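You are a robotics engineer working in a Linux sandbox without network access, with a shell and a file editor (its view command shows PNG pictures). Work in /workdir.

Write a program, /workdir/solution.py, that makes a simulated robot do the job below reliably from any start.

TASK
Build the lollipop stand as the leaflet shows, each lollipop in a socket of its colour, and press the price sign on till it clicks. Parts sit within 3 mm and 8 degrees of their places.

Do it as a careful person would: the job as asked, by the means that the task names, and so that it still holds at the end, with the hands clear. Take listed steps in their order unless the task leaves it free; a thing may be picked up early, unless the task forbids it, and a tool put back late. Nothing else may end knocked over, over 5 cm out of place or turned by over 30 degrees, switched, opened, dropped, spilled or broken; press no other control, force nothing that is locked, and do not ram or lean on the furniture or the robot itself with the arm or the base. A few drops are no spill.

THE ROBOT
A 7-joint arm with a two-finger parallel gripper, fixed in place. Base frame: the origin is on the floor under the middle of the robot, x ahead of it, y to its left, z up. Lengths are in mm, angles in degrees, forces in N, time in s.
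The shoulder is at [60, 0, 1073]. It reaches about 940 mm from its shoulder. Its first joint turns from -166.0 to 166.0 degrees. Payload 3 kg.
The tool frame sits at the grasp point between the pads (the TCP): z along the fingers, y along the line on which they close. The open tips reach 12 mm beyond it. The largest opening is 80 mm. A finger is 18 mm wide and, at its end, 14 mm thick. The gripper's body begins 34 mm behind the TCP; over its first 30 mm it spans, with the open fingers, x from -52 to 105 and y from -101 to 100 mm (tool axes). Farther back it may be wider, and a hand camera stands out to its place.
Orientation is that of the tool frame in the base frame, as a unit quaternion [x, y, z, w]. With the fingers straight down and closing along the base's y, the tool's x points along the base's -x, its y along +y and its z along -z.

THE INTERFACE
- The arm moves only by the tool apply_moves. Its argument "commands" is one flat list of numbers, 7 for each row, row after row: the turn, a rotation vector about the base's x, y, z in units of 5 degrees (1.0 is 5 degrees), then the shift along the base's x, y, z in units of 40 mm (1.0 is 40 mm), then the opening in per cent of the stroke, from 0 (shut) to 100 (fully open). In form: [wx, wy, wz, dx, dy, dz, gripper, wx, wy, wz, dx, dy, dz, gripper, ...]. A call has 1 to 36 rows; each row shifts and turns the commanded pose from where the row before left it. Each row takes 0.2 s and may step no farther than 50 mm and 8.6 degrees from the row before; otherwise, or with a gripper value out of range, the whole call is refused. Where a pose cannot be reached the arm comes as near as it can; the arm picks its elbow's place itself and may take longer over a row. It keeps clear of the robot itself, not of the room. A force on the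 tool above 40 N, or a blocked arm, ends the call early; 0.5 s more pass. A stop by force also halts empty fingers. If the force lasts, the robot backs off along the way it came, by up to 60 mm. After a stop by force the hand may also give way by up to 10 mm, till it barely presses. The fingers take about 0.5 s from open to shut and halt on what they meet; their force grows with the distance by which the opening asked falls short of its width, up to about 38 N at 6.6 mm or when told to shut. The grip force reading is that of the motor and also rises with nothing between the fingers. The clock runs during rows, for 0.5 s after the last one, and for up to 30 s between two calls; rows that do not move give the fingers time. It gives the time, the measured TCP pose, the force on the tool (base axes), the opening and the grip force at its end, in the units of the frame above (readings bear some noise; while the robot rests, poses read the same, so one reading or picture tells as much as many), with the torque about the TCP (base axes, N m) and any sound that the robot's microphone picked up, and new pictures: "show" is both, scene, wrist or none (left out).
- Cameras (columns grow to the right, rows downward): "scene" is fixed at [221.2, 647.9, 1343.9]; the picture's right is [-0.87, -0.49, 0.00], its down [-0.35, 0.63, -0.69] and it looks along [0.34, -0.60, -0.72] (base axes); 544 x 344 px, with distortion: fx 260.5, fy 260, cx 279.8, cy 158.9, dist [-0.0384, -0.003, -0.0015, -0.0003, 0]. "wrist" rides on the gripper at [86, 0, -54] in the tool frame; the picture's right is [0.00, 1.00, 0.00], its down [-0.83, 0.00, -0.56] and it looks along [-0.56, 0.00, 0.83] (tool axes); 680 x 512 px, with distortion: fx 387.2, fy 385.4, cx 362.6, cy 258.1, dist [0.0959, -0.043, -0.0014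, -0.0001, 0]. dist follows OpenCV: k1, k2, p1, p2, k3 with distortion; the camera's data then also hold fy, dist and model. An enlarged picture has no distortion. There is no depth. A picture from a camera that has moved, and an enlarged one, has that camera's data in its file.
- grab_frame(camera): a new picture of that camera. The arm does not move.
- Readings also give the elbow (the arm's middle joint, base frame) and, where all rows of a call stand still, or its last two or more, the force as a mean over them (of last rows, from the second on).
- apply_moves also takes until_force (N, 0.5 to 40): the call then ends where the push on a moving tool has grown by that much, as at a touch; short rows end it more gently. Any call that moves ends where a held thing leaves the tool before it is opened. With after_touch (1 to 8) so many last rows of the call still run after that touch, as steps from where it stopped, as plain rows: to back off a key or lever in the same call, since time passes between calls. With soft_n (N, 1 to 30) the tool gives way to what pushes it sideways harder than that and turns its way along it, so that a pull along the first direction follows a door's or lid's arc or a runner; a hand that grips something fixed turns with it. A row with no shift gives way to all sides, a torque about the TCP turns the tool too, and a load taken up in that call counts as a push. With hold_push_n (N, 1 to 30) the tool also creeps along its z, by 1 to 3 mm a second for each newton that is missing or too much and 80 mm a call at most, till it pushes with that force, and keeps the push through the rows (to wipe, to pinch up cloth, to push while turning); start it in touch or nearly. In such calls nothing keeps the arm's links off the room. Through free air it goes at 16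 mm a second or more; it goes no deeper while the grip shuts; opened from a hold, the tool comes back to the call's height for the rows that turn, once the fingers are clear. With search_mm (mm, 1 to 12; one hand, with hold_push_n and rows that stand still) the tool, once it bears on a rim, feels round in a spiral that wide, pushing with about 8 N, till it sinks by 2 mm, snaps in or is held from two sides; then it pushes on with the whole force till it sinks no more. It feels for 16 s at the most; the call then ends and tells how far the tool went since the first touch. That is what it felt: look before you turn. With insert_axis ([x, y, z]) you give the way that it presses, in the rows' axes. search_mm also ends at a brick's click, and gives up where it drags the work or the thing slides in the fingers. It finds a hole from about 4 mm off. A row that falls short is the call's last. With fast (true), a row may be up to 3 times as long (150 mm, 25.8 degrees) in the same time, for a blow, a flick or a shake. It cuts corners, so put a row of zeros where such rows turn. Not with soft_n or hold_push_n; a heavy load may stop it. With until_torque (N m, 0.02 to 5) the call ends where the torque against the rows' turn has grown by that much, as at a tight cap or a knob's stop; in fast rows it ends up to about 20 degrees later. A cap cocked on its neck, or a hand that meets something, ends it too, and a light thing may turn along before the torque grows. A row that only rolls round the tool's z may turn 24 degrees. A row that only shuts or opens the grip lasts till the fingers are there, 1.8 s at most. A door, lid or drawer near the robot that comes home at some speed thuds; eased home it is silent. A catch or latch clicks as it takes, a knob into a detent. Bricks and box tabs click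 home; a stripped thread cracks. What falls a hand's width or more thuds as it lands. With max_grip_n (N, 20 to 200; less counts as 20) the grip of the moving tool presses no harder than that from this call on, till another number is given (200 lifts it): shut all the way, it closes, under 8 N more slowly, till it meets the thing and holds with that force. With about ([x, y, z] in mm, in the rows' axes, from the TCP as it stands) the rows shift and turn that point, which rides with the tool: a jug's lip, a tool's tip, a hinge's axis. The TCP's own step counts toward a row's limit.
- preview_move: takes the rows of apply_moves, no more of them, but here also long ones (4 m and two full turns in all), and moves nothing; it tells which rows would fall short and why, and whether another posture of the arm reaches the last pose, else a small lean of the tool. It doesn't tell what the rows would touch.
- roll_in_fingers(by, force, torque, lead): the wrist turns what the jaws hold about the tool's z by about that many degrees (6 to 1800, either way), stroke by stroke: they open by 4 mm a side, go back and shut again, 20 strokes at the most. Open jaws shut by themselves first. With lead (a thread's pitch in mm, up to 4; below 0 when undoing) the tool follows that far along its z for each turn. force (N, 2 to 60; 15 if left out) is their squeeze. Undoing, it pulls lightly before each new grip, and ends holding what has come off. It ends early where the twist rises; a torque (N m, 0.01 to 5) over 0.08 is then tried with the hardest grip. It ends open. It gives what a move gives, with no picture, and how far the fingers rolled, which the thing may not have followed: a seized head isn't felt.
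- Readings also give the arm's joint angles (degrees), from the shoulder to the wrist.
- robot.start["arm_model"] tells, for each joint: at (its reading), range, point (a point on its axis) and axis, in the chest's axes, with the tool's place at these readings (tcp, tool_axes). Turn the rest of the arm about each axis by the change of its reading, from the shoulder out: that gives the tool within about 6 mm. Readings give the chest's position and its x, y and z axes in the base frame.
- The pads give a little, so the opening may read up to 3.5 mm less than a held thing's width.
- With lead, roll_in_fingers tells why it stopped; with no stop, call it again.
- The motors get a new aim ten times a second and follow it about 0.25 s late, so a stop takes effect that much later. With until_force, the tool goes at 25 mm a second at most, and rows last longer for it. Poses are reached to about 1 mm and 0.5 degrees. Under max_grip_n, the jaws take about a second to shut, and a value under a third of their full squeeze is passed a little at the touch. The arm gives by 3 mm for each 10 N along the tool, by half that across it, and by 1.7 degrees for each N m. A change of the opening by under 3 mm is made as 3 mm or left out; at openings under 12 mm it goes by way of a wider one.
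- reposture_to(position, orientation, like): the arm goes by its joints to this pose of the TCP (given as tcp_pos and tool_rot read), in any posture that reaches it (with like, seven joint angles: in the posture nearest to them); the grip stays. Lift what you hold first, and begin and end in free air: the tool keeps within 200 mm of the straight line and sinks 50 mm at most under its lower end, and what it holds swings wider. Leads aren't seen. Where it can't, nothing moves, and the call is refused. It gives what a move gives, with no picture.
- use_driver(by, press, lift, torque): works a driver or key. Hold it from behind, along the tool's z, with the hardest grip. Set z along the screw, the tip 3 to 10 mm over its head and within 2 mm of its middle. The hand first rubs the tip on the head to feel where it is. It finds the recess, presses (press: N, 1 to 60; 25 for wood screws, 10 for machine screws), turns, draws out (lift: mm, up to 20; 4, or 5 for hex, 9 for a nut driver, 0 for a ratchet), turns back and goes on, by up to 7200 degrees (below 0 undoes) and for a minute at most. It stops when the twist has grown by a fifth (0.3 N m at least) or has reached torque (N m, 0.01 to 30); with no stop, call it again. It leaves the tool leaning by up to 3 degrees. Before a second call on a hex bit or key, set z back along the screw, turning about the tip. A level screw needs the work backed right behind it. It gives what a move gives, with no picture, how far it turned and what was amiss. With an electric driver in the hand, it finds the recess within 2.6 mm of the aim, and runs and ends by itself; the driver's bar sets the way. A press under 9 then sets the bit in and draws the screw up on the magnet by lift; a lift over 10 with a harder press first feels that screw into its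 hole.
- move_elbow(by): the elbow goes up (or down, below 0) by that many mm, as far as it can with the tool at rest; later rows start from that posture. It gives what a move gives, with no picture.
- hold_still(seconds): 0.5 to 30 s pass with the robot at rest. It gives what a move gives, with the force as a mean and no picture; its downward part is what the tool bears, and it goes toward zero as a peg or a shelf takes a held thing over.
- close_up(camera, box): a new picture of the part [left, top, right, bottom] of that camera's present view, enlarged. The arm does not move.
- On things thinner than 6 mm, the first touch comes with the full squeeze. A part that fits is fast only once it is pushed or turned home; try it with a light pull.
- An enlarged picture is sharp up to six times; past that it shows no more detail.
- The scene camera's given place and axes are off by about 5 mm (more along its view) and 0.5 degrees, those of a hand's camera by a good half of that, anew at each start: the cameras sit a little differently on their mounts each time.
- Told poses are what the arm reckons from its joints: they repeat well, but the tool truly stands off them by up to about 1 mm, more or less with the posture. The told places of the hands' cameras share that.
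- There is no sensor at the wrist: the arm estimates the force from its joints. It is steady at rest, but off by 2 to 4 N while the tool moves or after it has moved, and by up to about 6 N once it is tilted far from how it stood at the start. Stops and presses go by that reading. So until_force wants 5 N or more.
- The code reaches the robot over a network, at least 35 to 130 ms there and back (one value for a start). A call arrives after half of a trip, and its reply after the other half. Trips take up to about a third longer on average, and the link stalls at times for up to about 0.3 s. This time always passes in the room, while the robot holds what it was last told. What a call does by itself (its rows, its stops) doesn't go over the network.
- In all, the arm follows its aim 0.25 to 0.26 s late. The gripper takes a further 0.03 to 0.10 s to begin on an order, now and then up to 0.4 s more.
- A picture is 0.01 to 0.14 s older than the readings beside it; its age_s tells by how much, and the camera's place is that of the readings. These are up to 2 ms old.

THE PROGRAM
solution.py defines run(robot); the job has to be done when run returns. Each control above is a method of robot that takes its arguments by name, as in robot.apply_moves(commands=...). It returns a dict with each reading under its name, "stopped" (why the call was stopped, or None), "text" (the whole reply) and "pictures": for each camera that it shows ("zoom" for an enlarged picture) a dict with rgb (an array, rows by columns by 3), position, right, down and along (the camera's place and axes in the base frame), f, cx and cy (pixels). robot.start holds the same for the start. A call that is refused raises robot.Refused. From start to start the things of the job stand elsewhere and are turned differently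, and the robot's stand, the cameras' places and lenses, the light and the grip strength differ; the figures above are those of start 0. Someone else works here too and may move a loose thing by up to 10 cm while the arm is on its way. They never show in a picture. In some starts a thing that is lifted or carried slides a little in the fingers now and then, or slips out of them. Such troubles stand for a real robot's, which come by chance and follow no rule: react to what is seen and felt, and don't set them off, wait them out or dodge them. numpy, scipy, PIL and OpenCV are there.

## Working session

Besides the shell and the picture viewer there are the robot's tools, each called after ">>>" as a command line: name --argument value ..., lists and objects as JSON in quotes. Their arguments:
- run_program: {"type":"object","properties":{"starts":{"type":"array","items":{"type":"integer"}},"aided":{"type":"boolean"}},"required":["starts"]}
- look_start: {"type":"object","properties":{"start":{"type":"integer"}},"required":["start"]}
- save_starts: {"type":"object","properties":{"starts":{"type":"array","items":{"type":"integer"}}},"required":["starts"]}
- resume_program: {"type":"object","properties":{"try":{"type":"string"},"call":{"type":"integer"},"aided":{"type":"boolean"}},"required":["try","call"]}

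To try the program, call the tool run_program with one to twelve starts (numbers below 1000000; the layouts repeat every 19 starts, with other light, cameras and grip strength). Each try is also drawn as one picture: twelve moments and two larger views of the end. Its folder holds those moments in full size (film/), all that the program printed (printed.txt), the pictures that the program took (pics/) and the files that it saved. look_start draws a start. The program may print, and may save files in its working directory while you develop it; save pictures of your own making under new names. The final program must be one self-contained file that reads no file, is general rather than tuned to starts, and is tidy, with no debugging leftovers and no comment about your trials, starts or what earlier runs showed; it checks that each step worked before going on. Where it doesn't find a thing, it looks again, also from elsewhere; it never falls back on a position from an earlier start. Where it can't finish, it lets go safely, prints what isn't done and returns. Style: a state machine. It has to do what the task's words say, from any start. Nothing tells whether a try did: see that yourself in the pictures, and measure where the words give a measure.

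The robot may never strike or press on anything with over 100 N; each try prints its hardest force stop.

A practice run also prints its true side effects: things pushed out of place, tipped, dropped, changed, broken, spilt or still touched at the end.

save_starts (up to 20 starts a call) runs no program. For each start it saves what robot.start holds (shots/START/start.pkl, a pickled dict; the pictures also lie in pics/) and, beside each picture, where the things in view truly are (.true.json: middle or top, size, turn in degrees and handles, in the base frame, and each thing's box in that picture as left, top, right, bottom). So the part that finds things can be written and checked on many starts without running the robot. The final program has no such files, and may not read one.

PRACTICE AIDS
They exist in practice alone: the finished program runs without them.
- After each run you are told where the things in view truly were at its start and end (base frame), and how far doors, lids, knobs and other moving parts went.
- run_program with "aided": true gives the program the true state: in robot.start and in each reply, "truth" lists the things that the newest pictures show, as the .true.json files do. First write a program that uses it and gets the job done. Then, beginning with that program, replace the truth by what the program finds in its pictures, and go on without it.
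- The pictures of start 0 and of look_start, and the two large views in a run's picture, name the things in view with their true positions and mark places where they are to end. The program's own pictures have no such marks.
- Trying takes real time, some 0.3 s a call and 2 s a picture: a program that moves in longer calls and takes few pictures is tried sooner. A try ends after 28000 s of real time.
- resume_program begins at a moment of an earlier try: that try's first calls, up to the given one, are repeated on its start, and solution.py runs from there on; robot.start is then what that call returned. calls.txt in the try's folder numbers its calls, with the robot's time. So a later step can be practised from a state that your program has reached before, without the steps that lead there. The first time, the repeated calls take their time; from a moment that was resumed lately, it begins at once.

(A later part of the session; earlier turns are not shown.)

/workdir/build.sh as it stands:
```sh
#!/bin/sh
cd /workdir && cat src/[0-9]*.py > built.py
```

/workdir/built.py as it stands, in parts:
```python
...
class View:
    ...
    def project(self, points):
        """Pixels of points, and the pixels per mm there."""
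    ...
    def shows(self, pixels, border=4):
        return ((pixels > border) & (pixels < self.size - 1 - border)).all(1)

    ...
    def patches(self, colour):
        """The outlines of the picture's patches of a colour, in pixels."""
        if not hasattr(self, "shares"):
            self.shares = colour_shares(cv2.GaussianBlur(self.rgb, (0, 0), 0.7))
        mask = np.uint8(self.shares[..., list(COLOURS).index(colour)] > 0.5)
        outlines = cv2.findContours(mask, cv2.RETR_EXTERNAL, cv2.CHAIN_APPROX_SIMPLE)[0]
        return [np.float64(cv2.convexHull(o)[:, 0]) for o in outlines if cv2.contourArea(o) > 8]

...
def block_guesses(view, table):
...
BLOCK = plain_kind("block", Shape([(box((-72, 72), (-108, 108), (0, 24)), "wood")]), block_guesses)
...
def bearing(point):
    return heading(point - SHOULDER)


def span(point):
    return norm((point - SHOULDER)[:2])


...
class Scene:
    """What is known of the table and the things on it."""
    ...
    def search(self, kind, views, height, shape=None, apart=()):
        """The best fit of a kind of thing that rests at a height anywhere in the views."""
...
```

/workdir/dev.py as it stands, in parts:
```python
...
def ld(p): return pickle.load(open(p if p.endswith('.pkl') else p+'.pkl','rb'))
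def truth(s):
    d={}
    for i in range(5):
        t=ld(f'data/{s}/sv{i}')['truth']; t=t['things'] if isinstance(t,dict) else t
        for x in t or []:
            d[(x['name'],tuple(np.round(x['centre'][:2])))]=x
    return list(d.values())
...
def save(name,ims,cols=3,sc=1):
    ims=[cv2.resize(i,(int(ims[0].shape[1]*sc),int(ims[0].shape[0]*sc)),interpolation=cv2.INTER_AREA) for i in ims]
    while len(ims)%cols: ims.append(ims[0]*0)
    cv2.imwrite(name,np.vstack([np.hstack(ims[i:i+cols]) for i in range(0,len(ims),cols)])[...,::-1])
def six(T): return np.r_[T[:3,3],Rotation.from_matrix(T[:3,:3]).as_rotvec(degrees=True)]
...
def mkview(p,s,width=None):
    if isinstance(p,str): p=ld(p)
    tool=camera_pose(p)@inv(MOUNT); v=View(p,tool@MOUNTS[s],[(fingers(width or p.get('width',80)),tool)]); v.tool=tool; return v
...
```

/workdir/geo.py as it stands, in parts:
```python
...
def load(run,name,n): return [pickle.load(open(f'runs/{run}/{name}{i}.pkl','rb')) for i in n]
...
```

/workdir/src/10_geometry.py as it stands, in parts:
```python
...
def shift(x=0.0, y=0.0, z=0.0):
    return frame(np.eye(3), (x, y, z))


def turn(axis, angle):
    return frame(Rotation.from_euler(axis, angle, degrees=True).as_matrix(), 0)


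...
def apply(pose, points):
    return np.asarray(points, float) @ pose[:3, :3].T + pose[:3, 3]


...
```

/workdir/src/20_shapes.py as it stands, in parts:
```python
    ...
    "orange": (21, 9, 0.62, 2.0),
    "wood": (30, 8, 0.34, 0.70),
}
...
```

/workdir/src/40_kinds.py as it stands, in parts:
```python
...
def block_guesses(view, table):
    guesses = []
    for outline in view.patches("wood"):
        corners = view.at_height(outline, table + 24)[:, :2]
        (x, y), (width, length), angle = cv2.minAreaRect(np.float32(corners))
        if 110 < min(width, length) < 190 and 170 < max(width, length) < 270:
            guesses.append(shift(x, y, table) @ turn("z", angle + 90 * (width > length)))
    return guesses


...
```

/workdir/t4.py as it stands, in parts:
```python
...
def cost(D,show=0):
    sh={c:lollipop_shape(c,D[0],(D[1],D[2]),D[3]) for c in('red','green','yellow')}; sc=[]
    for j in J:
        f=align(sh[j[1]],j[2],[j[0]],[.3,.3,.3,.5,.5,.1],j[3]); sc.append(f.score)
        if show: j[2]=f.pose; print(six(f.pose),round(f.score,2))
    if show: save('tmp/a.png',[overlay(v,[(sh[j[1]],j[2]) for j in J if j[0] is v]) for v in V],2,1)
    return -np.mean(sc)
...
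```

```bash
cd /workdir && cat kin0.py lib0.py dev.py t3.py t7.py solution.py
```

```text
def rodrigues(axis, angle):
    K=np.cross(np.eye(3),axis); a=np.asarray(angle)[...,None,None]
    return np.eye(3)+np.sin(a)*K+(1-np.cos(a))*(K@K)
class Kin:
    def __init__(s,start):
        m=start['arm_model']; ch=np.array(start['chest position'])
        s.q0=np.array(m['at']); s.lim=np.array(m['range']); s.pts=np.array(m['point'])+ch
        s.ax=np.array([unit(a) for a in m['axis']]); s.R0=np.array(m['tool_axes']).T; s.p0=np.array(m['tcp'])+ch
    def fk(s,q):
        n=len(q); R=np.tile(np.eye(3),(n,1,1)); t=np.zeros((n,3)); P=[]; A=[]
        for j in range(7):
            p=R@s.pts[j]+t; P.append(p); A.append(R@s.ax[j])
            R=R@rodrigues(s.ax[j],np.radians(q[:,j]-s.q0[j])); t=p-R@s.pts[j]
        return R@s.p0+t,R@s.R0,np.stack(P,1),np.stack(A,1)
    def ik(s,p,R):
        p=np.atleast_2d(p); R=R.reshape(-1,3,3); az=np.degrees(np.arctan2(p[:,1],p[:,0]-60))
        q=np.tile([0,20,0,110,0,55,0.],(len(p),1)); q[:,0]=az
        haz=np.degrees(np.arctan2(R[:,1,1],R[:,0,1]))-90
        q[:,6]=(az-haz+225)%360-225
        for i in range(40):
            pp,RR,P,A=s.fk(q)
            e=np.hstack([(p-pp)/200,Rot.from_matrix(R@RR.transpose(0,2,1)).as_rotvec()])
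            J=np.concatenate([np.cross(A,pp[:,None]-P)/200,A],2); J[:,2]=0
            d=(J@np.linalg.solve(J.transpose(0,2,1)@J+.003*np.eye(6),e[...,None]))[...,0]
            q=np.clip(q+np.degrees(d)*np.minimum(1,.3/(np.abs(d).max(1,keepdims=True)+1e-9)),s.lim[:,0],s.lim[:,1])
        return q,np.linalg.norm(e,axis=1)*200
def tilt(az,t):
    R=down(az); return Rot.from_rotvec(R[:,1]*np.radians(-t)).as_matrix()@R
def dirv(a): return np.array([np.cos(np.radians(a)),np.sin(np.radians(a)),0])
Z=np.array([0,0,1.])
def jump(a,k,p,R):
    q,e=k.ik(np.array(p,float),R)
    o=a.take(a.r.reposture_to(position=[float(x) for x in p],orientation=[float(x) for x in Rot.from_matrix(R).as_quat()],like=[float(x) for x in q[0]]))
    print('jump t=%.1f'%o['t'],np.round(a.p-p,1),q[0].round(),e.round(1),o['joint angles'],o['stopped'])
def say(a,tag):
    print(tag,[l for l in a.o['text'].split('\n') if not l.startswith(('chest','elbow','joint','tool_rot'))])
def zoomat(a,name,P,z,cam='wrist'):
    c=dict(position=a.p+a.R@CAM_P,right=a.R@CAM_R[:,0],down=a.R@CAM_R[:,1],along=a.R@CAM_R[:,2],f=387.2,cx=362.6,cy=258.1,rgb=np.zeros((512,680))) if cam=='wrist' else a.r.start['pictures']['scene']
    a.pic(name,cam,box=zbox(c,np.array(P,float),z))
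import numpy as np, cv2, pickle
from scipy.spatial.transform import Rotation as Rot
def unit(v):
    v=np.asarray(v,float); return v/np.linalg.norm(v)
CAM_P=np.array([86.,0,-54]); CAM_R=np.array([[0,1,0],[-0.8272,0,-0.5618],[-0.5618,0,0.8272]]).T
class Arm:
    def __init__(s,robot):
        s.r=robot; s.take(robot.start); s.g=100.; s.n=0
    def take(s,o):
        s.o=o; s.p=np.array(o['tcp_pos'],float); s.R=Rot.from_quat(o['tool_rot']).as_matrix(); return o
    def rows(s,p,R,g,step=45,ang=8,p0=None,R0=None):
        p0=s.p if p0 is None else p0; R0=s.R if R0 is None else R0
        d=np.asarray(p,float)-p0; w=Rot.from_matrix(R@R0.T).as_rotvec(degrees=True)
        n=max(1,int(np.ceil(max(np.linalg.norm(d)/step,np.linalg.norm(w)/ang))))
        return [list(w/n/5)+list(d/n/40)+[g] for _ in range(n)]
    def go(s,p=None,R=None,g=None,step=45,ang=8,wait=0,**kw):
        p=s.p if p is None else p; R=s.R if R is None else R
        if g is not None: s.g=g
        rows=s.rows(p,R,s.g,step,ang)+[[0]*6+[s.g]]*wait
        for i in range(0,len(rows),36):
            o=s.take(s.r.apply_moves(commands=[float(x) for r in rows[i:i+36] for x in r],**kw))
            if o['stopped']: break
        e=np.linalg.norm(s.p-p); a=Rot.from_matrix(R@s.R.T).magnitude()*57.3
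        print('go t=%.1f'%o['t'],np.round(s.p,1),'err',np.round(s.p-p,1),'%.2f'%a,'F',o['ft_force'],'w',o['gripper_width'],o['stopped'] or '',np.round(o['joint angles']).astype(int))
        return o
    def look(s,cam,target,g=None):
        z=unit(np.asarray(target,float)-cam)
        x=unit(np.cross([0,0,1.],z)); y=np.cross(z,x)
        R=np.column_stack([x,y,z])@CAM_R.T
        return s.go(np.asarray(cam)-R@CAM_P,R,g,wait=2)
    def pic(s,name,cam='wrist',box=None):
        o=s.r.grab_frame(camera=cam) if box is None else s.r.close_up(camera=cam,box=[int(b) for b in box])
        p=o['pictures'][cam if box is None else 'zoom']
        pickle.dump(dict(p,tcp=s.p,R=s.R),open(name+'.pkl','wb'))
        cv2.imwrite(name+'.png',p['rgb'][...,::-1])
        return p
def proj(c,P):
    P=np.atleast_2d(P)-c['position']; z=P@c['along']; x=P@c['right']/z; y=P@c['down']/z
    if 'dist' in c:
        k1,k2,p1,p2,k3=c['dist']; r2=x*x+y*y; f=1+k1*r2+k2*r2**2+k3*r2**3
        x,y=x*f+2*p1*x*y+p2*(r2+2*x*x),y*f+p1*(r2+2*y*y)+2*p2*x*y
    return np.column_stack([c['cx']+c['f']*x,c['cy']+c.get('fy',c['f'])*y])
def ray(c,uv):
    uv=np.atleast_2d(np.asarray(uv,float))
    K=np.array([[c['f'],0,c['cx']],[0,c.get('fy',c['f']),c['cy']],[0,0,1]])
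    n=cv2.undistortPoints(uv.reshape(-1,1,2),K,np.array(c.get('dist',np.zeros(5)),float)).reshape(-1,2)
    return n[:,:1]*c['right']+n[:,1:]*c['down']+c['along']
def onplane(c,uv,z):
    d=ray(c,uv); return c['position']+d*((z-c['position'][2])/d[:,2:])
def down(az):
    a=np.radians(az); x=-np.array([np.cos(a),np.sin(a),0]); z=np.array([0,0,-1.])
    return np.column_stack([x,np.cross(z,x),z])
def zbox(c,P,z):
    u=proj(c,P)[0]; h,w=c['rgb'].shape[:2]; u=np.clip(u,[w/z/2,h/z/2],[w-w/z/2,h-h/z/2])
    return [u[0]-w/z/2,u[1]-h/z/2,u[0]+w/z/2,u[1]+h/z/2]
import os
os.environ['OMP_NUM_THREADS']=os.environ['OPENBLAS_NUM_THREADS']='1'
from built import *
import pickle,time,json
np.set_printoptions(suppress=True,precision=2,linewidth=170)
def ld(p): return pickle.load(open(p if p.endswith('.pkl') else p+'.pkl','rb'))
def truth(s):
    d={}
    for i in range(5):
        t=ld(f'data/{s}/sv{i}')['truth']; t=t['things'] if isinstance(t,dict) else t
        for x in t or []:
            d[(x['name'],tuple(np.round(x['centre'][:2])))]=x
    return list(d.values())
def overlay(view,items,blockers=(),gain=1.3,box=None,z=1):
    im=np.clip(view.rgb*gain,0,255).astype(np.uint8)
    if z!=1: im=cv2.resize(im,None,fx=z,fy=z,interpolation=cv2.INTER_CUBIC)
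    for shape,pose in items:
        e=view.visible_edges(shape,pose,blockers)
        if len(e[0])<2: continue
        ev=view.compare(shape,pose,e,.3); P=ev.points; g,q=nearest_edges(ev,.3); ok=q*np.exp(-.5*(g/ev.noise)**2)>.4
        for p,o in zip(view.project(P)[0],ok):
            cv2.circle(im,tuple(int(v) for v in np.round(((p+.5)*z-.5)*8)),8,(0,255,255) if o else (255,0,255),-1,cv2.LINE_AA,3)
    return im
def save(name,ims,cols=3,sc=1):
    ims=[cv2.resize(i,(int(ims[0].shape[1]*sc),int(ims[0].shape[0]*sc)),interpolation=cv2.INTER_AREA) for i in ims]
    while len(ims)%cols: ims.append(ims[0]*0)
    cv2.imwrite(name,np.vstack([np.hstack(ims[i:i+cols]) for i in range(0,len(ims),cols)])[...,::-1])
def six(T): return np.r_[T[:3,3],Rotation.from_matrix(T[:3,:3]).as_rotvec(degrees=True)]
MOUNT=twist(np.array([86.55,.37,-54.5,-26.78,-26.78,87.09]))
try: MOUNTS=pickle.load(open('tmp/mount.pkl','rb'))
except Exception: pass
def mkview(p,s,width=None):
    if isinstance(p,str): p=ld(p)
    tool=camera_pose(p)@inv(MOUNT); v=View(p,tool@MOUNTS[s],[(fingers(width or p.get('width',80)),tool)]); v.tool=tool; return v
COL={'strawberry lollipop':'red','apple lollipop':'green','mango lollipop':'yellow'}
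from dev import *
he=pickle.load(open('tmp/he.pkl','rb')); out={}; A=[]
for s in range(19):
    P=[ld(f'data/{s}/{n}') for n in('f80a','f80b')]; V=[View(p,MOUNT) for p in P]; t=time.time()
    fits=[align(fingers(P[0]['width']),MOUNT@shift(x,y,z)@inv(MOUNT),V,[2.5,2.5,4,.25,.25,.25],pivot=MOUNT) for x,y,z in [(0,0,0)]+list(itertools.product((-2,2),(-3,3),(-4,4)))]
    f=best_of(fits); M=inv(f.pose)@MOUNT; out[s]=M; A.append(six(inv(MOUNT)@M)-he[s])
    print(s,A[-1],round(f.score,2),round(fits[0].score,2),sum(x.score>f.score-.03 for x in fits),round(max([x.score for x in fits if distance(x.pose,f.pose)>1]+[0]),2),round(time.time()-t,1))
print(np.mean(A,0),np.std(A,0)); pickle.dump(out,open('tmp/mount.pkl','wb'))
from dev import *
import sys
NM={'lollipop stand foot':FOOT,'large socket wheel':LARGE_WHEEL,'small socket wheel':SMALL_WHEEL,'square spacer':SPACER}
ims=[]
for s in map(int,sys.argv[1:]):
    t0=time.time(); V=[mkview(f'data/{s}/sv{i}',s) for i in range(5)]; L=[mkview(f'data/{s}/lf{i}',s) for i in(0,1)]
    sc=Scene(); sc.measure_table(V); t1=time.time(); line=f'{s} table {sc.table:.1f}'; T={NM[t['name']].name:t for t in truth(s) if t['name'] in NM}
    for k in(FOOT,BLOCK,LARGE_WHEEL,SMALL_WHEEL,SPACER,SIGN):
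        f=sc.search(k,V,sc.table); line+=f' | {k.name[:5]} {f.score:.2f}'
        if f.score>FOUND:
            sc.things.append(Thing(k,f.pose))
            if k.name in T: line+=' e%.1f'%norm(sc.things[-1].middle[:2]-T[k.name]['centre'][:2])+('' if k is FOOT else '/%.0f'%wrap(heading(f.pose[:,0])-T[k.name]['yaw'],90))
        if k is BLOCK and f.score>FOUND: sc.find_lollipops(V)
    t2=time.time(); ok=sc.find_clutter([L]+list(zip(V,V[1:]))); sc.mark_ground()
    print(line,[len(sc.loose(k)) for k in LOLLIPOPS.values()],ok,len(sc.clutter),'t %.1f %.1f %.1f'%(t1-t0,t2-t1,time.time()-t2),flush=True)
    sc.one(FOOT).pose=sc.one(FOOT).pose@turn('z',T['foot']['yaw'])
    pickle.dump((sc.table,[(t.kind.name,t.pose) for t in sc.things],sc.clutter,sc.ground),open(f'tmp/scene{s}.pkl','wb'))
import numpy as np, cv2, pickle
from scipy.spatial.transform import Rotation as Rot
def unit(v):
    v=np.asarray(v,float); return v/np.linalg.norm(v)
CAM_P=np.array([86.,0,-54]); CAM_R=np.array([[0,1,0],[-0.8272,0,-0.5618],[-0.5618,0,0.8272]]).T
class Arm:
    def __init__(s,robot):
        s.r=robot; s.take(robot.start); s.g=100.; s.n=0
    def take(s,o):
        s.o=o; s.p=np.array(o['tcp_pos'],float); s.R=Rot.from_quat(o['tool_rot']).as_matrix(); return o
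    def rows(s,p,R,g,step=45,ang=8,p0=None,R0=None):
        p0=s.p if p0 is None else p0; R0=s.R if R0 is None else R0
        d=np.asarray(p,float)-p0; w=Rot.from_matrix(R@R0.T).as_rotvec(degrees=True)
        n=max(1,int(np.ceil(max(np.linalg.norm(d)/step,np.linalg.norm(w)/ang))))
        return [list(w/n/5)+list(d/n/40)+[g] for _ in range(n)]
    def go(s,p=None,R=None,g=None,step=45,ang=8,wait=0,**kw):
        p=s.p if p is None else p; R=s.R if R is None else R
        if g is not None: s.g=g
        rows=s.rows(p,R,s.g,step,ang)+[[0]*6+[s.g]]*wait
        for i in range(0,len(rows),36):
            o=s.take(s.r.apply_moves(commands=[float(x) for r in rows[i:i+36] for x in r],**kw))
            if o['stopped']: break
        e=np.linalg.norm(s.p-p); a=Rot.from_matrix(R@s.R.T).magnitude()*57.3
        print('go t=%.1f'%o['t'],np.round(s.p,1),'err',np.round(s.p-p,1),'%.2f'%a,'F',o['ft_force'],'w',o['gripper_width'],o['stopped'] or '',np.round(o['joint angles']).astype(int))
        return o
    def look(s,cam,target,g=None):
        z=unit(np.asarray(target,float)-cam)
        x=unit(np.cross([0,0,1.],z)); y=np.cross(z,x)
        R=np.column_stack([x,y,z])@CAM_R.T
        return s.go(np.asarray(cam)-R@CAM_P,R,g,wait=2)
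    def pic(s,name,cam='wrist',box=None):
        o=s.r.grab_frame(camera=cam) if box is None else s.r.close_up(camera=cam,box=[int(b) for b in box])
        p=o['pictures'][cam if box is None else 'zoom']
        pickle.dump(dict(p,tcp=s.p,R=s.R),open(name+'.pkl','wb'))
        cv2.imwrite(name+'.png',p['rgb'][...,::-1])
        return p
def proj(c,P):
    P=np.atleast_2d(P)-c['position']; z=P@c['along']; x=P@c['right']/z; y=P@c['down']/z
    if 'dist' in c:
        k1,k2,p1,p2,k3=c['dist']; r2=x*x+y*y; f=1+k1*r2+k2*r2**2+k3*r2**3
        x,y=x*f+2*p1*x*y+p2*(r2+2*x*x),y*f+p1*(r2+2*y*y)+2*p2*x*y
    return np.column_stack([c['cx']+c['f']*x,c['cy']+c.get('fy',c['f'])*y])
def ray(c,uv):
    uv=np.atleast_2d(np.asarray(uv,float))
    K=np.array([[c['f'],0,c['cx']],[0,c.get('fy',c['f']),c['cy']],[0,0,1]])
    n=cv2.undistortPoints(uv.reshape(-1,1,2),K,np.array(c.get('dist',np.zeros(5)),float)).reshape(-1,2)
    return n[:,:1]*c['right']+n[:,1:]*c['down']+c['along']
def onplane(c,uv,z):
    d=ray(c,uv); return c['position']+d*((z-c['position'][2])/d[:,2:])
def down(az):
    a=np.radians(az); x=-np.array([np.cos(a),np.sin(a),0]); z=np.array([0,0,-1.])
    return np.column_stack([x,np.cross(z,x),z])
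def zbox(c,P,z):
    u=proj(c,P)[0]; h,w=c['rgb'].shape[:2]; u=np.clip(u,[w/z/2,h/z/2],[w-w/z/2,h-h/z/2])
    return [u[0]-w/z/2,u[1]-h/z/2,u[0]+w/z/2,u[1]+h/z/2]
def rodrigues(axis, angle):
    K=np.cross(np.eye(3),axis); a=np.asarray(angle)[...,None,None]
    return np.eye(3)+np.sin(a)*K+(1-np.cos(a))*(K@K)
class Kin:
    def __init__(s,start):
        m=start['arm_model']; ch=np.array(start['chest position'])
        s.q0=np.array(m['at']); s.lim=np.array(m['range']); s.pts=np.array(m['point'])+ch
        s.ax=np.array([unit(a) for a in m['axis']]); s.R0=np.array(m['tool_axes']).T; s.p0=np.array(m['tcp'])+ch
    def fk(s,q):
        n=len(q); R=np.tile(np.eye(3),(n,1,1)); t=np.zeros((n,3)); P=[]; A=[]
        for j in range(7):
            p=R@s.pts[j]+t; P.append(p); A.append(R@s.ax[j])
            R=R@rodrigues(s.ax[j],np.radians(q[:,j]-s.q0[j])); t=p-R@s.pts[j]
        return R@s.p0+t,R@s.R0,np.stack(P,1),np.stack(A,1)
    def ik(s,p,R):
        p=np.atleast_2d(p); R=R.reshape(-1,3,3); az=np.degrees(np.arctan2(p[:,1],p[:,0]-60))
        q=np.tile([0,20,0,110,0,55,0.],(len(p),1)); q[:,0]=az
        haz=np.degrees(np.arctan2(R[:,1,1],R[:,0,1]))-90
        q[:,6]=(az-haz+225)%360-225
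        for i in range(40):
            pp,RR,P,A=s.fk(q)
            e=np.hstack([(p-pp)/200,Rot.from_matrix(R@RR.transpose(0,2,1)).as_rotvec()])
            J=np.concatenate([np.cross(A,pp[:,None]-P)/200,A],2); J[:,2]=0
            d=(J@np.linalg.solve(J.transpose(0,2,1)@J+.003*np.eye(6),e[...,None]))[...,0]
            q=np.clip(q+np.degrees(d)*np.minimum(1,.3/(np.abs(d).max(1,keepdims=True)+1e-9)),s.lim[:,0],s.lim[:,1])
        return q,np.linalg.norm(e,axis=1)*200
def tilt(az,t):
    R=down(az); return Rot.from_rotvec(R[:,1]*np.radians(-t)).as_matrix()@R
def dirv(a): return np.array([np.cos(np.radians(a)),np.sin(np.radians(a)),0])
Z=np.array([0,0,1.])
def jump(a,k,p,R):
    q,e=k.ik(np.array(p,float),R)
    o=a.take(a.r.reposture_to(position=[float(x) for x in p],orientation=[float(x) for x in Rot.from_matrix(R).as_quat()],like=[float(x) for x in q[0]]))
    print('jump t=%.1f'%o['t'],np.round(a.p-p,1),q[0].round(),e.round(1),o['joint angles'],o['stopped'])
def say(a,tag):
    print(tag,[l for l in a.o['text'].split('\n') if not l.startswith(('chest','elbow','joint','tool_rot'))])
def zoomat(a,name,P,z,cam='wrist'):
    c=dict(position=a.p+a.R@CAM_P,right=a.R@CAM_R[:,0],down=a.R@CAM_R[:,1],along=a.R@CAM_R[:,2],f=387.2,cx=362.6,cy=258.1,rgb=np.zeros((512,680))) if cam=='wrist' else a.r.start['pictures']['scene']
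    a.pic(name,cam,box=zbox(c,np.array(P,float),z))

def run(robot):
    a=Arm(robot); k=Kin(robot.start); S=np.array([60,0,0.])
    import builtins
    pr=builtins.print; globals()['print']=lambda *x,**y:None
    a.go([a.p[0],a.p[1],1150],a.R)
    foot=None
    def seen(o):
        for t in o.get('truth',[]) or []:
            if isinstance(t,dict) and t.get('name')=='lollipop stand foot': return np.array(t['centre'])
    for i,az in enumerate((105,75,45,15,-15)):
        jump(a,k,S+430*dirv(az)+1210*Z,tilt(az,-7))
        o=robot.grab_frame(camera='wrist')
        pickle.dump(dict(o['pictures']['wrist'],tcp=a.p,R=a.R,width=a.o['gripper_width'],truth=o.get('truth')),open(f'sv{i}.pkl','wb'))
        tr=o.get('truth'); tr=tr.get('things',tr) if isinstance(tr,dict) else tr
        f=seen(dict(truth=tr)); foot=f if f is not None else foot
    az=np.degrees(np.arctan2(foot[1],foot[0]-60)); r=np.hypot(foot[1],foot[0]-60)
    def pic(name,box=None):
        o=robot.grab_frame(camera='wrist') if box is None else robot.close_up(camera='wrist',box=box)
        pickle.dump(dict(o['pictures']['wrist' if box is None else 'zoom'],tcp=a.p,R=a.R,width=a.o['gripper_width']),open(name+'.pkl','wb'))
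    for i,d in enumerate((-13,13)):
        jump(a,k,S+450*dirv(az+d)+1210*Z,tilt(az,18)); pic(f'lf{i}')
    c=S+(r-40)*dirv(az-5)
    jump(a,k,c-120*dirv(az)+1120*Z,tilt(az,-25))
    pic('f80'); pic('f80a',[130,350,345,512]); pic('f80b',[380,350,595,512])
    a.go(g=15,wait=3); pic('f12',[255,350,470,512]); a.go(g=100,wait=2)
    for i,d in enumerate((-90,90,170)):
        jump(a,k,c-40*dirv(az+d)+1130*Z,tilt(az+d,-10)); pic(f'ro{i}')
    pr('ok',a.o['t'])
```

```bash
cd /workdir && ls runs tmp | head -100; python - <<'E'
import pickle
s=pickle.load(open('shots/0/start.pkl','rb'))
print({k:(v if k not in('pictures',) else '...') for k,v in s.items()})
E
python - <<'E'
from dev import *
for s in range(19):
    try: table,things,cl,g=pickle.load(open(f'tmp/scene{s}.pkl','rb'))
    except Exception as e: print(s,e); continue
    print(s,' '.join(f"{n[:5]}({span(p[:3,3]):.0f},{bearing(p[:3,3]):.0f})" for n,p in things if 'lolli' not in n),len(things))
E
```

```text
runs:
002_start1
003_start2
004_start2
005_start2
006_start2
007_start2
008_start2
009_start2
010_start2
011_start0
012_start0
013_start1
013_start2
013_start3
013_start4
013_start5
013_start6
013_start7
013_start8
013_start9
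014_start10
014_start11
014_start12
014_start13
014_start14
014_start15
014_start16
014_start17
014_start18

tmp:
a.png
b.png
he.pkl
he2.npy
m0.png
m1.png
mount.pkl
o1
o2
scene0.pkl
scene1.pkl
scene10.pkl
scene11.pkl
scene12.pkl
scene13.pkl
scene14.pkl
scene15.pkl
scene16.pkl
scene17.pkl
scene18.pkl
scene2.pkl
scene3.pkl
scene4.pkl
scene5.pkl
scene6.pkl
scene7.pkl
scene8.pkl
scene9.pkl
z.png
{'stopped': None, 'text': 't: 0.0\ntcp_pos: [524.1, -70.6, 1043.9]\ntool_rot: [0.0, 1.0, 0.0, 0.0]\nft_force: [0.0, 0.0, 0.0]\nwrist_torque: [0.0, 0.0, 0.0]\ngripper_width: 79.9\ngrasp_force: 0.1\njoint angles: [2.0, -11.7, -10.4, 135.8, -2.5, 55.7, -6.7]\nelbow: [76.1, -13.9, 1399.1]\nchest position: [0.1, -0.1, 1073.0]\nchest axes: [[1.0, 0.0001, 0.0], [-0.0001, 1.0, 0.0], [0.0, 0.0, 1.0]]', 't': 0.0, 'tcp_pos': [524.1, -70.6, 1043.9], 'tool_rot': [0.0, 1.0, 0.0, 0.0], 'ft_force': [0.0, 0.0, 0.0], 'wrist_torque': [0.0, 0.0, 0.0], 'gripper_width': 79.9, 'grasp_force': 0.1, 'joint angles': [2.0, -11.7, -10.4, 135.8, -2.5, 55.7, -6.7], 'elbow': [76.1, -13.9, 1399.1], 'chest position': [0.1, -0.1, 1073.0], 'chest axes': [[1.0, 0.0001, 0.0], [-0.0001, 1.0, 0.0], [0.0, 0.0, 1.0]], 'pictures': '...', 'arm_model': {'at': [2.04, -11.7, -10.39, 135.8, -2.54, 55.71, -6.72], 'range': [[-164.0, 164.0], [-99.0, 99.0], [-164.0, 164.0], [6.0, 174.0], [-164.0, 164.0], [-33.0, 179.0], [-209.0, 119.0]], 'point': [[60.0, 0.0, 0.0], [60.0, 0.0, 0.0], [-4.0, -2.3, 309.4], [75.9, -14.3, 325.9], [436.8, -60.5, 177.8], [436.8, -60.5, 177.8], [524.2, -70.8, 70.9]], 'axis': [[0.0, 0.0, 1.0], [-0.0356, 0.9994, 0.0], [-0.2026, -0.0072, 0.9792], [0.1415, 0.9893, 0.0366], [0.8208, -0.0966, -0.563], [0.1169, 0.9931, 0.0], [0.0005, -0.0001, -1.0]], 'slides': [False, False, False, False, False, False, False], 'tcp':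 [524.3, -70.8, -29.1], 'tool_axes': [[-1.0, -0.0001, -0.0005], [-0.0001, 1.0, -0.0001], [0.0005, -0.0001, -1.0]]}}
0 foot(723,30) block(564,47) large(831,15) small(692,5) space(542,29) price(590,19) 18
1 foot(721,31) block(581,45) large(813,14) small(734,1) space(431,37) price(503,23) 18
2 foot(661,30) block(663,48) large(798,12) small(665,-2) space(701,20) price(468,41) 18
3 foot(648,29) block(591,45) large(659,11) small(710,-6) space(524,32) price(552,24) 18
4 foot(513,42) block(681,74) large(721,40) small(709,21) space(477,57) price(672,54) 18
5 foot(736,25) block(615,37) large(849,6) small(792,-8) space(664,2) price(563,11) 18
6 foot(706,65) block(651,78) large(874,53) small(870,37) space(829,70) price(572,66) 18
7 foot(777,65) block(594,81) large(854,51) small(816,36) space(673,49) price(585,53) 18
8 foot(684,30) block(578,47) large(867,11) small(692,0) space(531,22) price(740,23) 18
9 foot(570,13) block(543,33) large(824,-1) small(755,-13) space(680,2) price(515,-5) 18
10 foot(690,40) large(862,25) small(695,19) space(801,14) price(574,28) 5
11 foot(608,58) block(622,80) large(813,45) small(674,30) space(593,42) price(395,74) 18
12 foot(686,71) block(460,87) large(789,56) small(690,40) space(625,60) price(397,62) 18
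13 foot(781,44) block(592,53) large(886,30) small(806,18) space(707,24) price(651,37) 18
14 foot(521,59) block(633,81) large(621,36) small(485,22) space(392,50) price(463,98) 18
15 foot(737,52) block(677,70) large(709,33) small(655,16) space(564,28) price(571,46) 18
16 foot(636,50) block(495,63) large(862,38) small(828,24) space(852,56) price(704,60) 18
17 foot(610,-1) block(546,17) large(826,-12) small(742,-23) space(703,-7) price(558,-21) 18
18 foot(711,46) block(689,64) large(882,37) small(832,23) space(834,53) price(520,42) 18
```

View /workdir/start0/pics/000_scene.png

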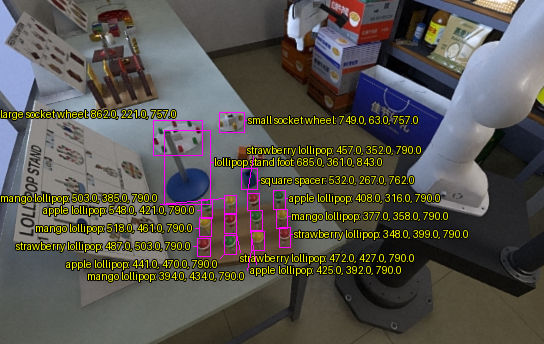

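```bash
cd /workdir && df -h . | tail -1; ls runs/014_start10 runs/014_start10/pics | head -50; cat > t8.py <<'E'
from dev import *
ims=[]
for s,i in((10,1),(10,2),(12,1),(12,0)):
    v=mkview(f'data/{s}/sv{i}',s); im=np.clip(v.rgb*1.2,0,255).astype(np.uint8).copy()
    for o in v.patches('wood'):
        cv2.polylines(im,[np.int32(o)],True,(255,0,255),1)
    ims.append(im); print(s,i,len(block_guesses(v,740)))
save('tmp/a.png',ims,2)
E
./build.sh; python t8.py
```

```text
/dev/vda        252G  2.1G   80G   3% /
runs/014_start10:
calls.txt
f12.pkl
f80.pkl
f80a.pkl
f80b.pkl
film
film.png
lf0.pkl
lf1.pkl
pics
printed.txt
ro0.pkl
ro1.pkl
ro2.pkl
solution.py
sv0.pkl
sv1.pkl
sv2.pkl
sv3.pkl
sv4.pkl

runs/014_start10/pics:
000_scene.json
000_scene.png
000_wrist.json
000_wrist.png
003_wrist.json
003_wrist.png
006_wrist.json
006_wrist.png
008_wrist.json
008_wrist.png
010_wrist.json
010_wrist.png
013_wrist.json
013_wrist.png
015_wrist.json
015_wrist.png
017_wrist.json
017_wrist.png
020_wrist.json
020_wrist.png
021_zoom.json
021_zoom.png
022_zoom.json
022_zoom.png
024_zoom.json
024_zoom.png
028_wrist.json
10 1 0
10 2 0
12 1 1
12 0 0
```

View /workdir/tmp/a.png

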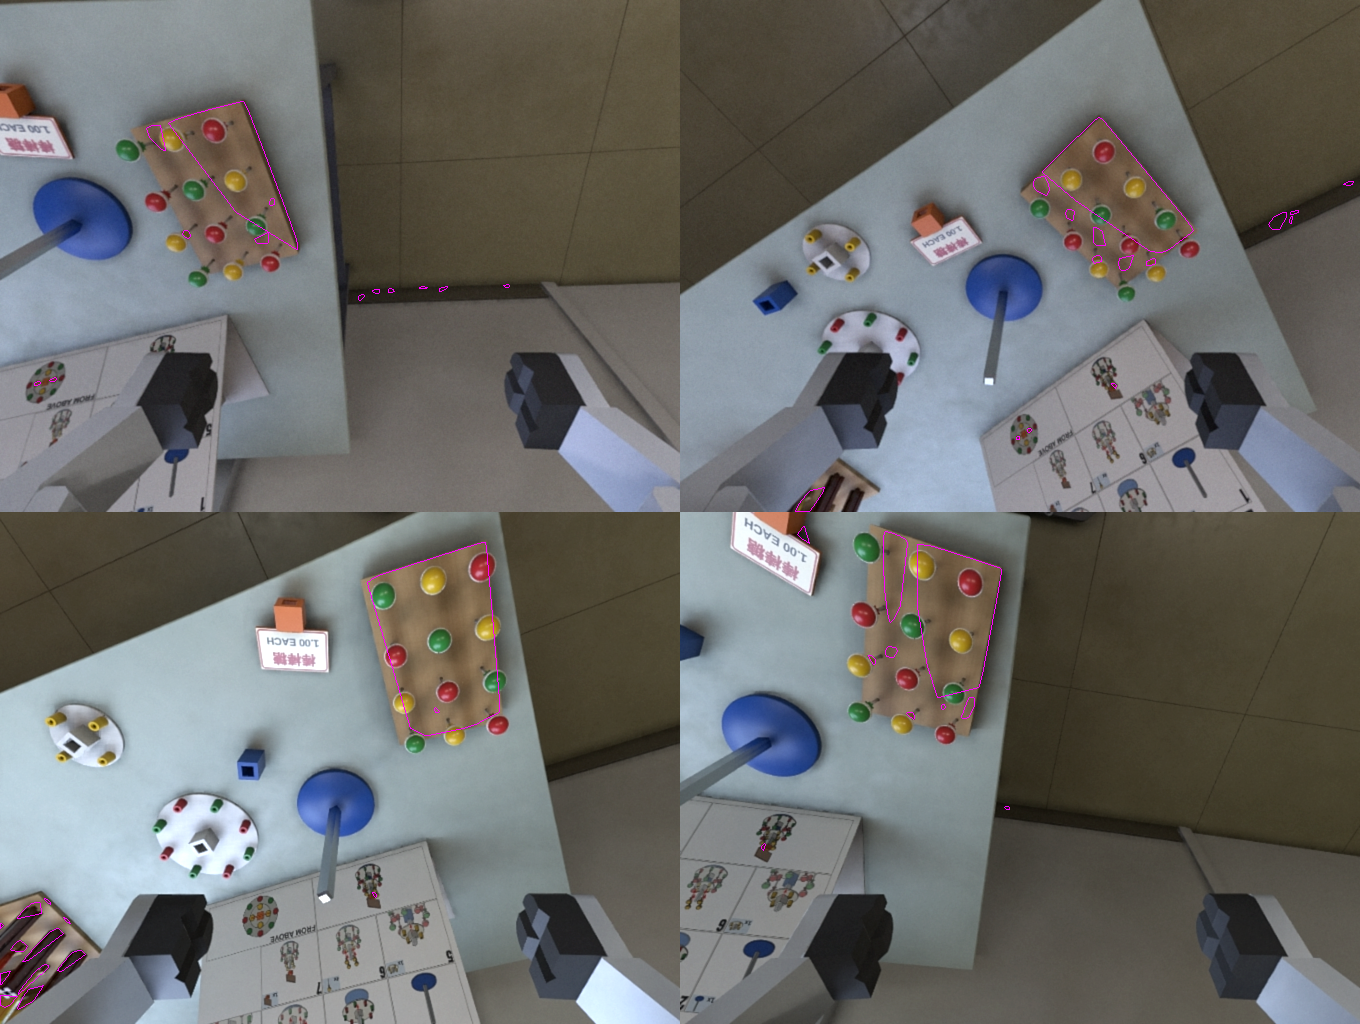

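```bash
cd /workdir && cat > t9.py <<'E'
from dev import *
for s in range(19):
    tr=truth(s); L=np.array([t['centre'] for t in tr if 'lollipop' in t['name'] and 'stand' not in t['name']])
    (x,y),(w,l),a=cv2.minAreaRect(np.float32(L[:,:2])); P=shift(x,y,764)@turn('z',a+90*(w>l))
    g=np.array([(u,v,0) for u in np.linspace(-68,68,30) for v in np.linspace(-104,104,40)])
    H=[];T=[]
    for i in range(5):
        v=mkview(f'data/{s}/sv{i}',s); px=v.project(apply(P,g))[0]; ok=v.shows(px)&(px[:,1]<350)
        hsv=cv2.cvtColor(cv2.GaussianBlur(v.rgb,(0,0),.7)/255,cv2.COLOR_RGB2HSV); h=hsv[np.int32(px[ok,1]),np.int32(px[ok,0])]; H.append(h)
    H=np.vstack(H); H=H[(H[:,0]>10)&(H[:,0]<44)&(H[:,1]<.72)]
    try: b=[p for n,p in ld(f'tmp/scene{s}')[1] if n=='block'][0]; e=six(inv(P)@b)
    except Exception: e=None
    print(s,len(L),round(min(w,l)),round(max(w,l)),np.percentile(H[:,0],[3,50,97]),np.percentile(H[:,1],[3,50,97]),e)
E
python t9.py
```

```text
0 12 105 175 [22.04 29.33 39.3 ] [0.31 0.46 0.57] [  1.26  -0.24 -24.5   -0.12  -0.1    0.33]
1 12 106 175 [22.94 32.26 39.76] [0.35 0.48 0.57] [  0.8    0.02 -23.93  -0.01  -0.07   0.13]
2 12 106 175 [21.06 28.05 37.56] [0.29 0.45 0.56] [ -0.17  -1.4  -23.19  -0.16  -0.08   0.45]
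3 12 105 175 [20.45 28.5  36.18] [0.38 0.53 0.61] [ -0.59   1.62 -21.77   0.29  -0.07   0.74]
4 12 106 175 [21.98 29.89 40.18] [0.28 0.45 0.58] [  0.61   0.66 -24.22   0.08  -0.1    0.13]
5 12 105 175 [24.12 31.87 40.57] [0.31 0.44 0.53] [  1.11  -1.95 -23.86  -0.32   0.04   0.1 ]
6 12 105 174 [20.92 30.53 40.31] [0.19 0.35 0.48] [  0.89   0.55 -24.75  -0.02  -0.07   0.41]
7 12 104 175 [26.56 33.33 40.46] [0.32 0.46 0.54] [ -1.48  -1.39 -22.68  -0.12   0.14   0.16]
8 12 105 175 [23.27 28.81 37.83] [0.32 0.46 0.56] [ -0.1   -1.04 -24.31  -0.24   0.01   0.26]
9 12 105 175 [22.96 28.97 38.54] [0.33 0.46 0.54] [ -1.65   1.36 -23.8    0.04  -0.24   0.22]
10 12 105 175 [19.79 27.63 38.18] [0.21 0.33 0.44] None
11 12 106 175 [23.74 30.   40.5 ] [0.29 0.44 0.56] [  0.28  -2.73 -25.29  -0.35  -0.03   0.21]
12 12 105 175 [27.   32.98 37.5 ] [0.24 0.35 0.44] [ -1.13   0.77 -23.9    0.13  -0.25  -0.55]
13 12 105 174 [26.2  32.74 39.7 ] [0.23 0.36 0.45] [  0.93   0.59 -23.95   0.16  -0.04   0.36]
14 12 105 175 [22.33 32.14 40.87] [0.28 0.45 0.55] [ -0.49   1.84 -23.66   0.28  -0.01   0.5 ]
15 12 105 175 [16.25 28.36 38.47] [0.19 0.37 0.48] [  0.16  -1.22 -23.74  -0.1   -0.13   0.43]
16 12 105 175 [28.19 31.52 39.38] [0.28 0.42 0.5 ] [  0.08   0.54 -23.34   0.13  -0.07  -0.17]
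17 12 105 176 [21.71 27.2  37.73] [0.3  0.42 0.54] [  0.93   2.03 -21.9    0.46  -0.29  -0.36]
18 12 105 175 [22.56 28.88 38.36] [0.3  0.44 0.55] [ -1.19  -1.42 -23.53  -0.22   0.15   0.47]
```

```bash
cd /workdir && sed -i 's/"wood": (30, 8, 0.34, 0.70)/"wood": (30, 9, 0.20, 0.70)/' src/20_shapes.py && ./build.sh && cat > t9.py <<'E'
from dev import *
for s in range(19):
    V=[mkview(f'data/{s}/sv{i}',s) for i in range(5)]; sc=Scene(); sc.table=740
    f=sc.search(BLOCK,V,740)
    print(s,[len(block_guesses(v,740)) for v in V],round(f.score,2),f.seen)
E
python t9.py
```

```text
0 [1, 1, 1, 1, 0] 0.74 751
1 [0, 1, 1, 1, 0] 0.75 693
2 [0, 1, 0, 1, 1] 0.79 601
3 [0, 0, 0, 0, 0] 0.0 0
4 [1, 1, 1, 0, 1] 0.83 632
5 [0, 1, 1, 2, 1] 0.8 656
6 [1, 1, 1, 0, 0] 0.8 608
7 [1, 1, 1, 0, 0] 0.79 639
8 [0, 1, 1, 2, 0] 0.76 689
9 [1, 1, 1, 2, 0] 0.67 788
10 [0, 1, 1, 1, 0] 0.8 703
11 [1, 1, 2, 0, 0] 0.8 625
12 [1, 2, 1, 0, 0] 0.74 645
13 [0, 1, 1, 1, 0] 0.81 732
14 [1, 1, 1, 0, 0] 0.78 585
15 [2, 1, 3, 0, 0] 0.8 611
16 [1, 1, 2, 1, 0] 0.76 732
17 [0, 0, 1, 1, 1] 0.79 722
18 [1, 1, 2, 1, 0] 0.85 612
```

```bash
cd /workdir && python - <<'E'
import re
p='src/20_shapes.py'; s=open(p).read()
s=s.replace('''    "wood": (30, 9, 0.20, 0.70),
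''','''    "wood": (30, 9, 0.20, 0.70),
    "warm wood": (29, 8, 0.34, 0.70),
''')
open(p,'w').write(s)
p='src/40_kinds.py'; s=open(p).read()
s=s.replace('''view.patches("wood"):''','''view.patches("wood") + view.patches("warm wood"):''')
open(p,'w').write(s)
E
./build.sh; python t9.py; (python t7.py 0 1 2 3 4 5 6 7 8 9 > tmp/o1 & python t7.py 10 11 12 13 14 15 16 17 18 > tmp/o2; wait); cat tmp/o1 tmp/o2
```

```text
0 [1, 2, 2, 2, 0] 0.74 751
1 [0, 2, 2, 2, 0] 0.75 693
2 [0, 2, 1, 2, 2] 0.79 601
3 [0, 1, 1, 2, 0] 0.69 691
4 [2, 2, 2, 0, 1] 0.83 632
5 [0, 2, 2, 4, 2] 0.8 656
6 [2, 2, 2, 0, 0] 0.8 608
7 [2, 2, 2, 0, 0] 0.79 639
8 [0, 2, 2, 3, 0] 0.76 689
9 [1, 2, 2, 3, 0] 0.67 788
10 [0, 1, 1, 1, 0] 0.8 703
11 [2, 2, 4, 0, 0] 0.8 625
12 [1, 3, 2, 0, 0] 0.74 638
13 [0, 2, 2, 2, 0] 0.81 732
14 [2, 2, 2, 0, 1] 0.78 585
15 [4, 2, 4, 0, 0] 0.8 611
16 [2, 2, 3, 1, 0] 0.76 732
17 [0, 0, 2, 2, 3] 0.79 722
18 [2, 2, 3, 1, 0] 0.85 612
0 table 738.2 | foot 0.90 e1.6 | block 0.74 | large 0.71 e1.2/-0 | small 0.64 e0.6/1 | space 0.79 e0.1/-1 | price 0.64 [4, 4, 4] True 1743 t 0.7 6.8 1.1
1 table 740.6 | foot 0.85 e0.9 | block 0.75 | large 0.73 e1.7/0 | small 0.68 e1.5/-0 | space 0.65 e0.4/-1 | price 0.66 [4, 4, 4] True 1605 t 0.7 6.6 1.0
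2 table 740.8 | foot 0.89 e1.8 | block 0.79 | large 0.82 e0.3/-0 | small 0.79 e0.6/-0 | space 0.89 e0.7/-0 | price 0.79 [4, 4, 4] True 1620 t 1.1 7.7 1.0
3 table 743.7 | foot 0.82 e2.2 | block 0.69 | large 0.73 e3.4/-1 | small 0.70 e4.2/-1 | space 0.68 e3.1/-0 | price 0.77 [4, 4, 4] True 1621 t 0.9 8.1 0.9
4 table 739.5 | foot 0.81 e0.8 | block 0.83 | large 0.73 e1.6/1 | small 0.64 e1.1/-0 | space 0.81 e1.1/-0 | price 0.65 [4, 4, 4] True 1524 t 1.0 8.1 0.9
5 table 739.1 | foot 0.92 e2.4 | block 0.80 | large 0.76 e3.3/-0 | small 0.77 e2.3/1 | space 0.83 e2.1/-1 | price 0.65 [4, 4, 4] True 1575 t 0.8 5.9 1.0
6 table 738.7 | foot 0.89 e0.3 | block 0.80 | large 0.77 e1.9/-0 | small 0.72 e1.4/-0 | space 0.86 e1.4/0 | price 0.70 [4, 4, 4] True 1564 t 0.8 5.8 0.9
7 table 740.7 | foot 0.92 e2.5 | block 0.79 | large 0.85 e4.3/-0 | small 0.81 e3.3/-0 | space 0.90 e3.3/-0 | price 0.74 [4, 4, 4] True 1389 t 0.8 6.4 0.8
8 table 739.6 | foot 0.92 e2.2 | block 0.76 | large 0.78 e2.1/0 | small 0.77 e1.4/-0 | space 0.84 e1.0/0 | price 0.64 [4, 4, 4] True 1643 t 1.2 6.3 1.0
9 table 743.1 | foot 0.73 e5.1 | block 0.67 | large 0.66 e6.6/-0 | small 0.68 e5.7/-0 | space 0.63 e6.6/2 | price 0.65 [4, 4, 4] True 1502 t 0.9 6.0 0.8
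10 table 741.3 | foot 0.86 e2.8 | block 0.80 | large 0.76 e5.5/-0 | small 0.73 e3.8/-0 | space 0.86 e4.8/-0 | price 0.61 [4, 4, 4] True 1451 t 0.9 5.9 1.1
11 table 738.4 | foot 0.88 e2.2 | block 0.80 | large 0.81 e2.2/-0 | small 0.80 e2.1/-0 | space 0.83 e1.9/-1 | price 0.75 [4, 4, 4] True 1508 t 1.2 7.4 1.1
12 table 739.3 | foot 0.90 e1.1 | block 0.74 | large 0.78 e1.5/0 | small 0.72 e1.1/-0 | space 0.87 e0.9/1 | price 0.66 [4, 4, 4] True 1607 t 1.0 6.1 1.0
13 table 739.1 | foot 0.91 e0.9 | block 0.81 | large 0.76 e1.8/0 | small 0.75 e2.3/-0 | space 0.84 e1.7/-2 | price 0.60 [4, 4, 4] True 1498 t 1.0 5.8 1.0
14 table 741.5 | foot 0.81 e1.9 | block 0.78 | large 0.67 e3.6/0 | small 0.70 e2.6/-1 | space 0.73 e2.0/-1 | price 0.73 [4, 4, 4] True 1793 t 1.3 12.2 0.9
15 table 739.4 | foot 0.93 e1.8 | block 0.80 | large 0.75 e0.6/-1 | small 0.68 e0.6/-0 | space 0.89 e0.4/0 | price 0.77 [4, 4, 4] True 1583 t 0.8 7.7 0.9
16 table 739.8 | foot 0.89 e2.0 | block 0.76 | large 0.78 e4.2/0 | small 0.79 e3.5/0 | space 0.86 e3.2/1 | price 0.67 [4, 4, 4] True 1479 t 0.9 5.4 0.9
17 table 743.8 | foot 0.80 e3.6 | block 0.79 | large 0.75 e6.4/1 | small 0.78 e5.0/-0 | space 0.78 e5.4/-1 | price 0.70 [4, 4, 4] True 1433 t 0.8 5.3 1.0
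18 table 739.8 | foot 0.91 e0.3 | block 0.85 | large 0.80 e2.7/-0 | small 0.79 e2.4/-0 | space 0.84 e2.2/-0 | price 0.69 [4, 4, 4] True 1477 t 0.8 5.6 0.9
```

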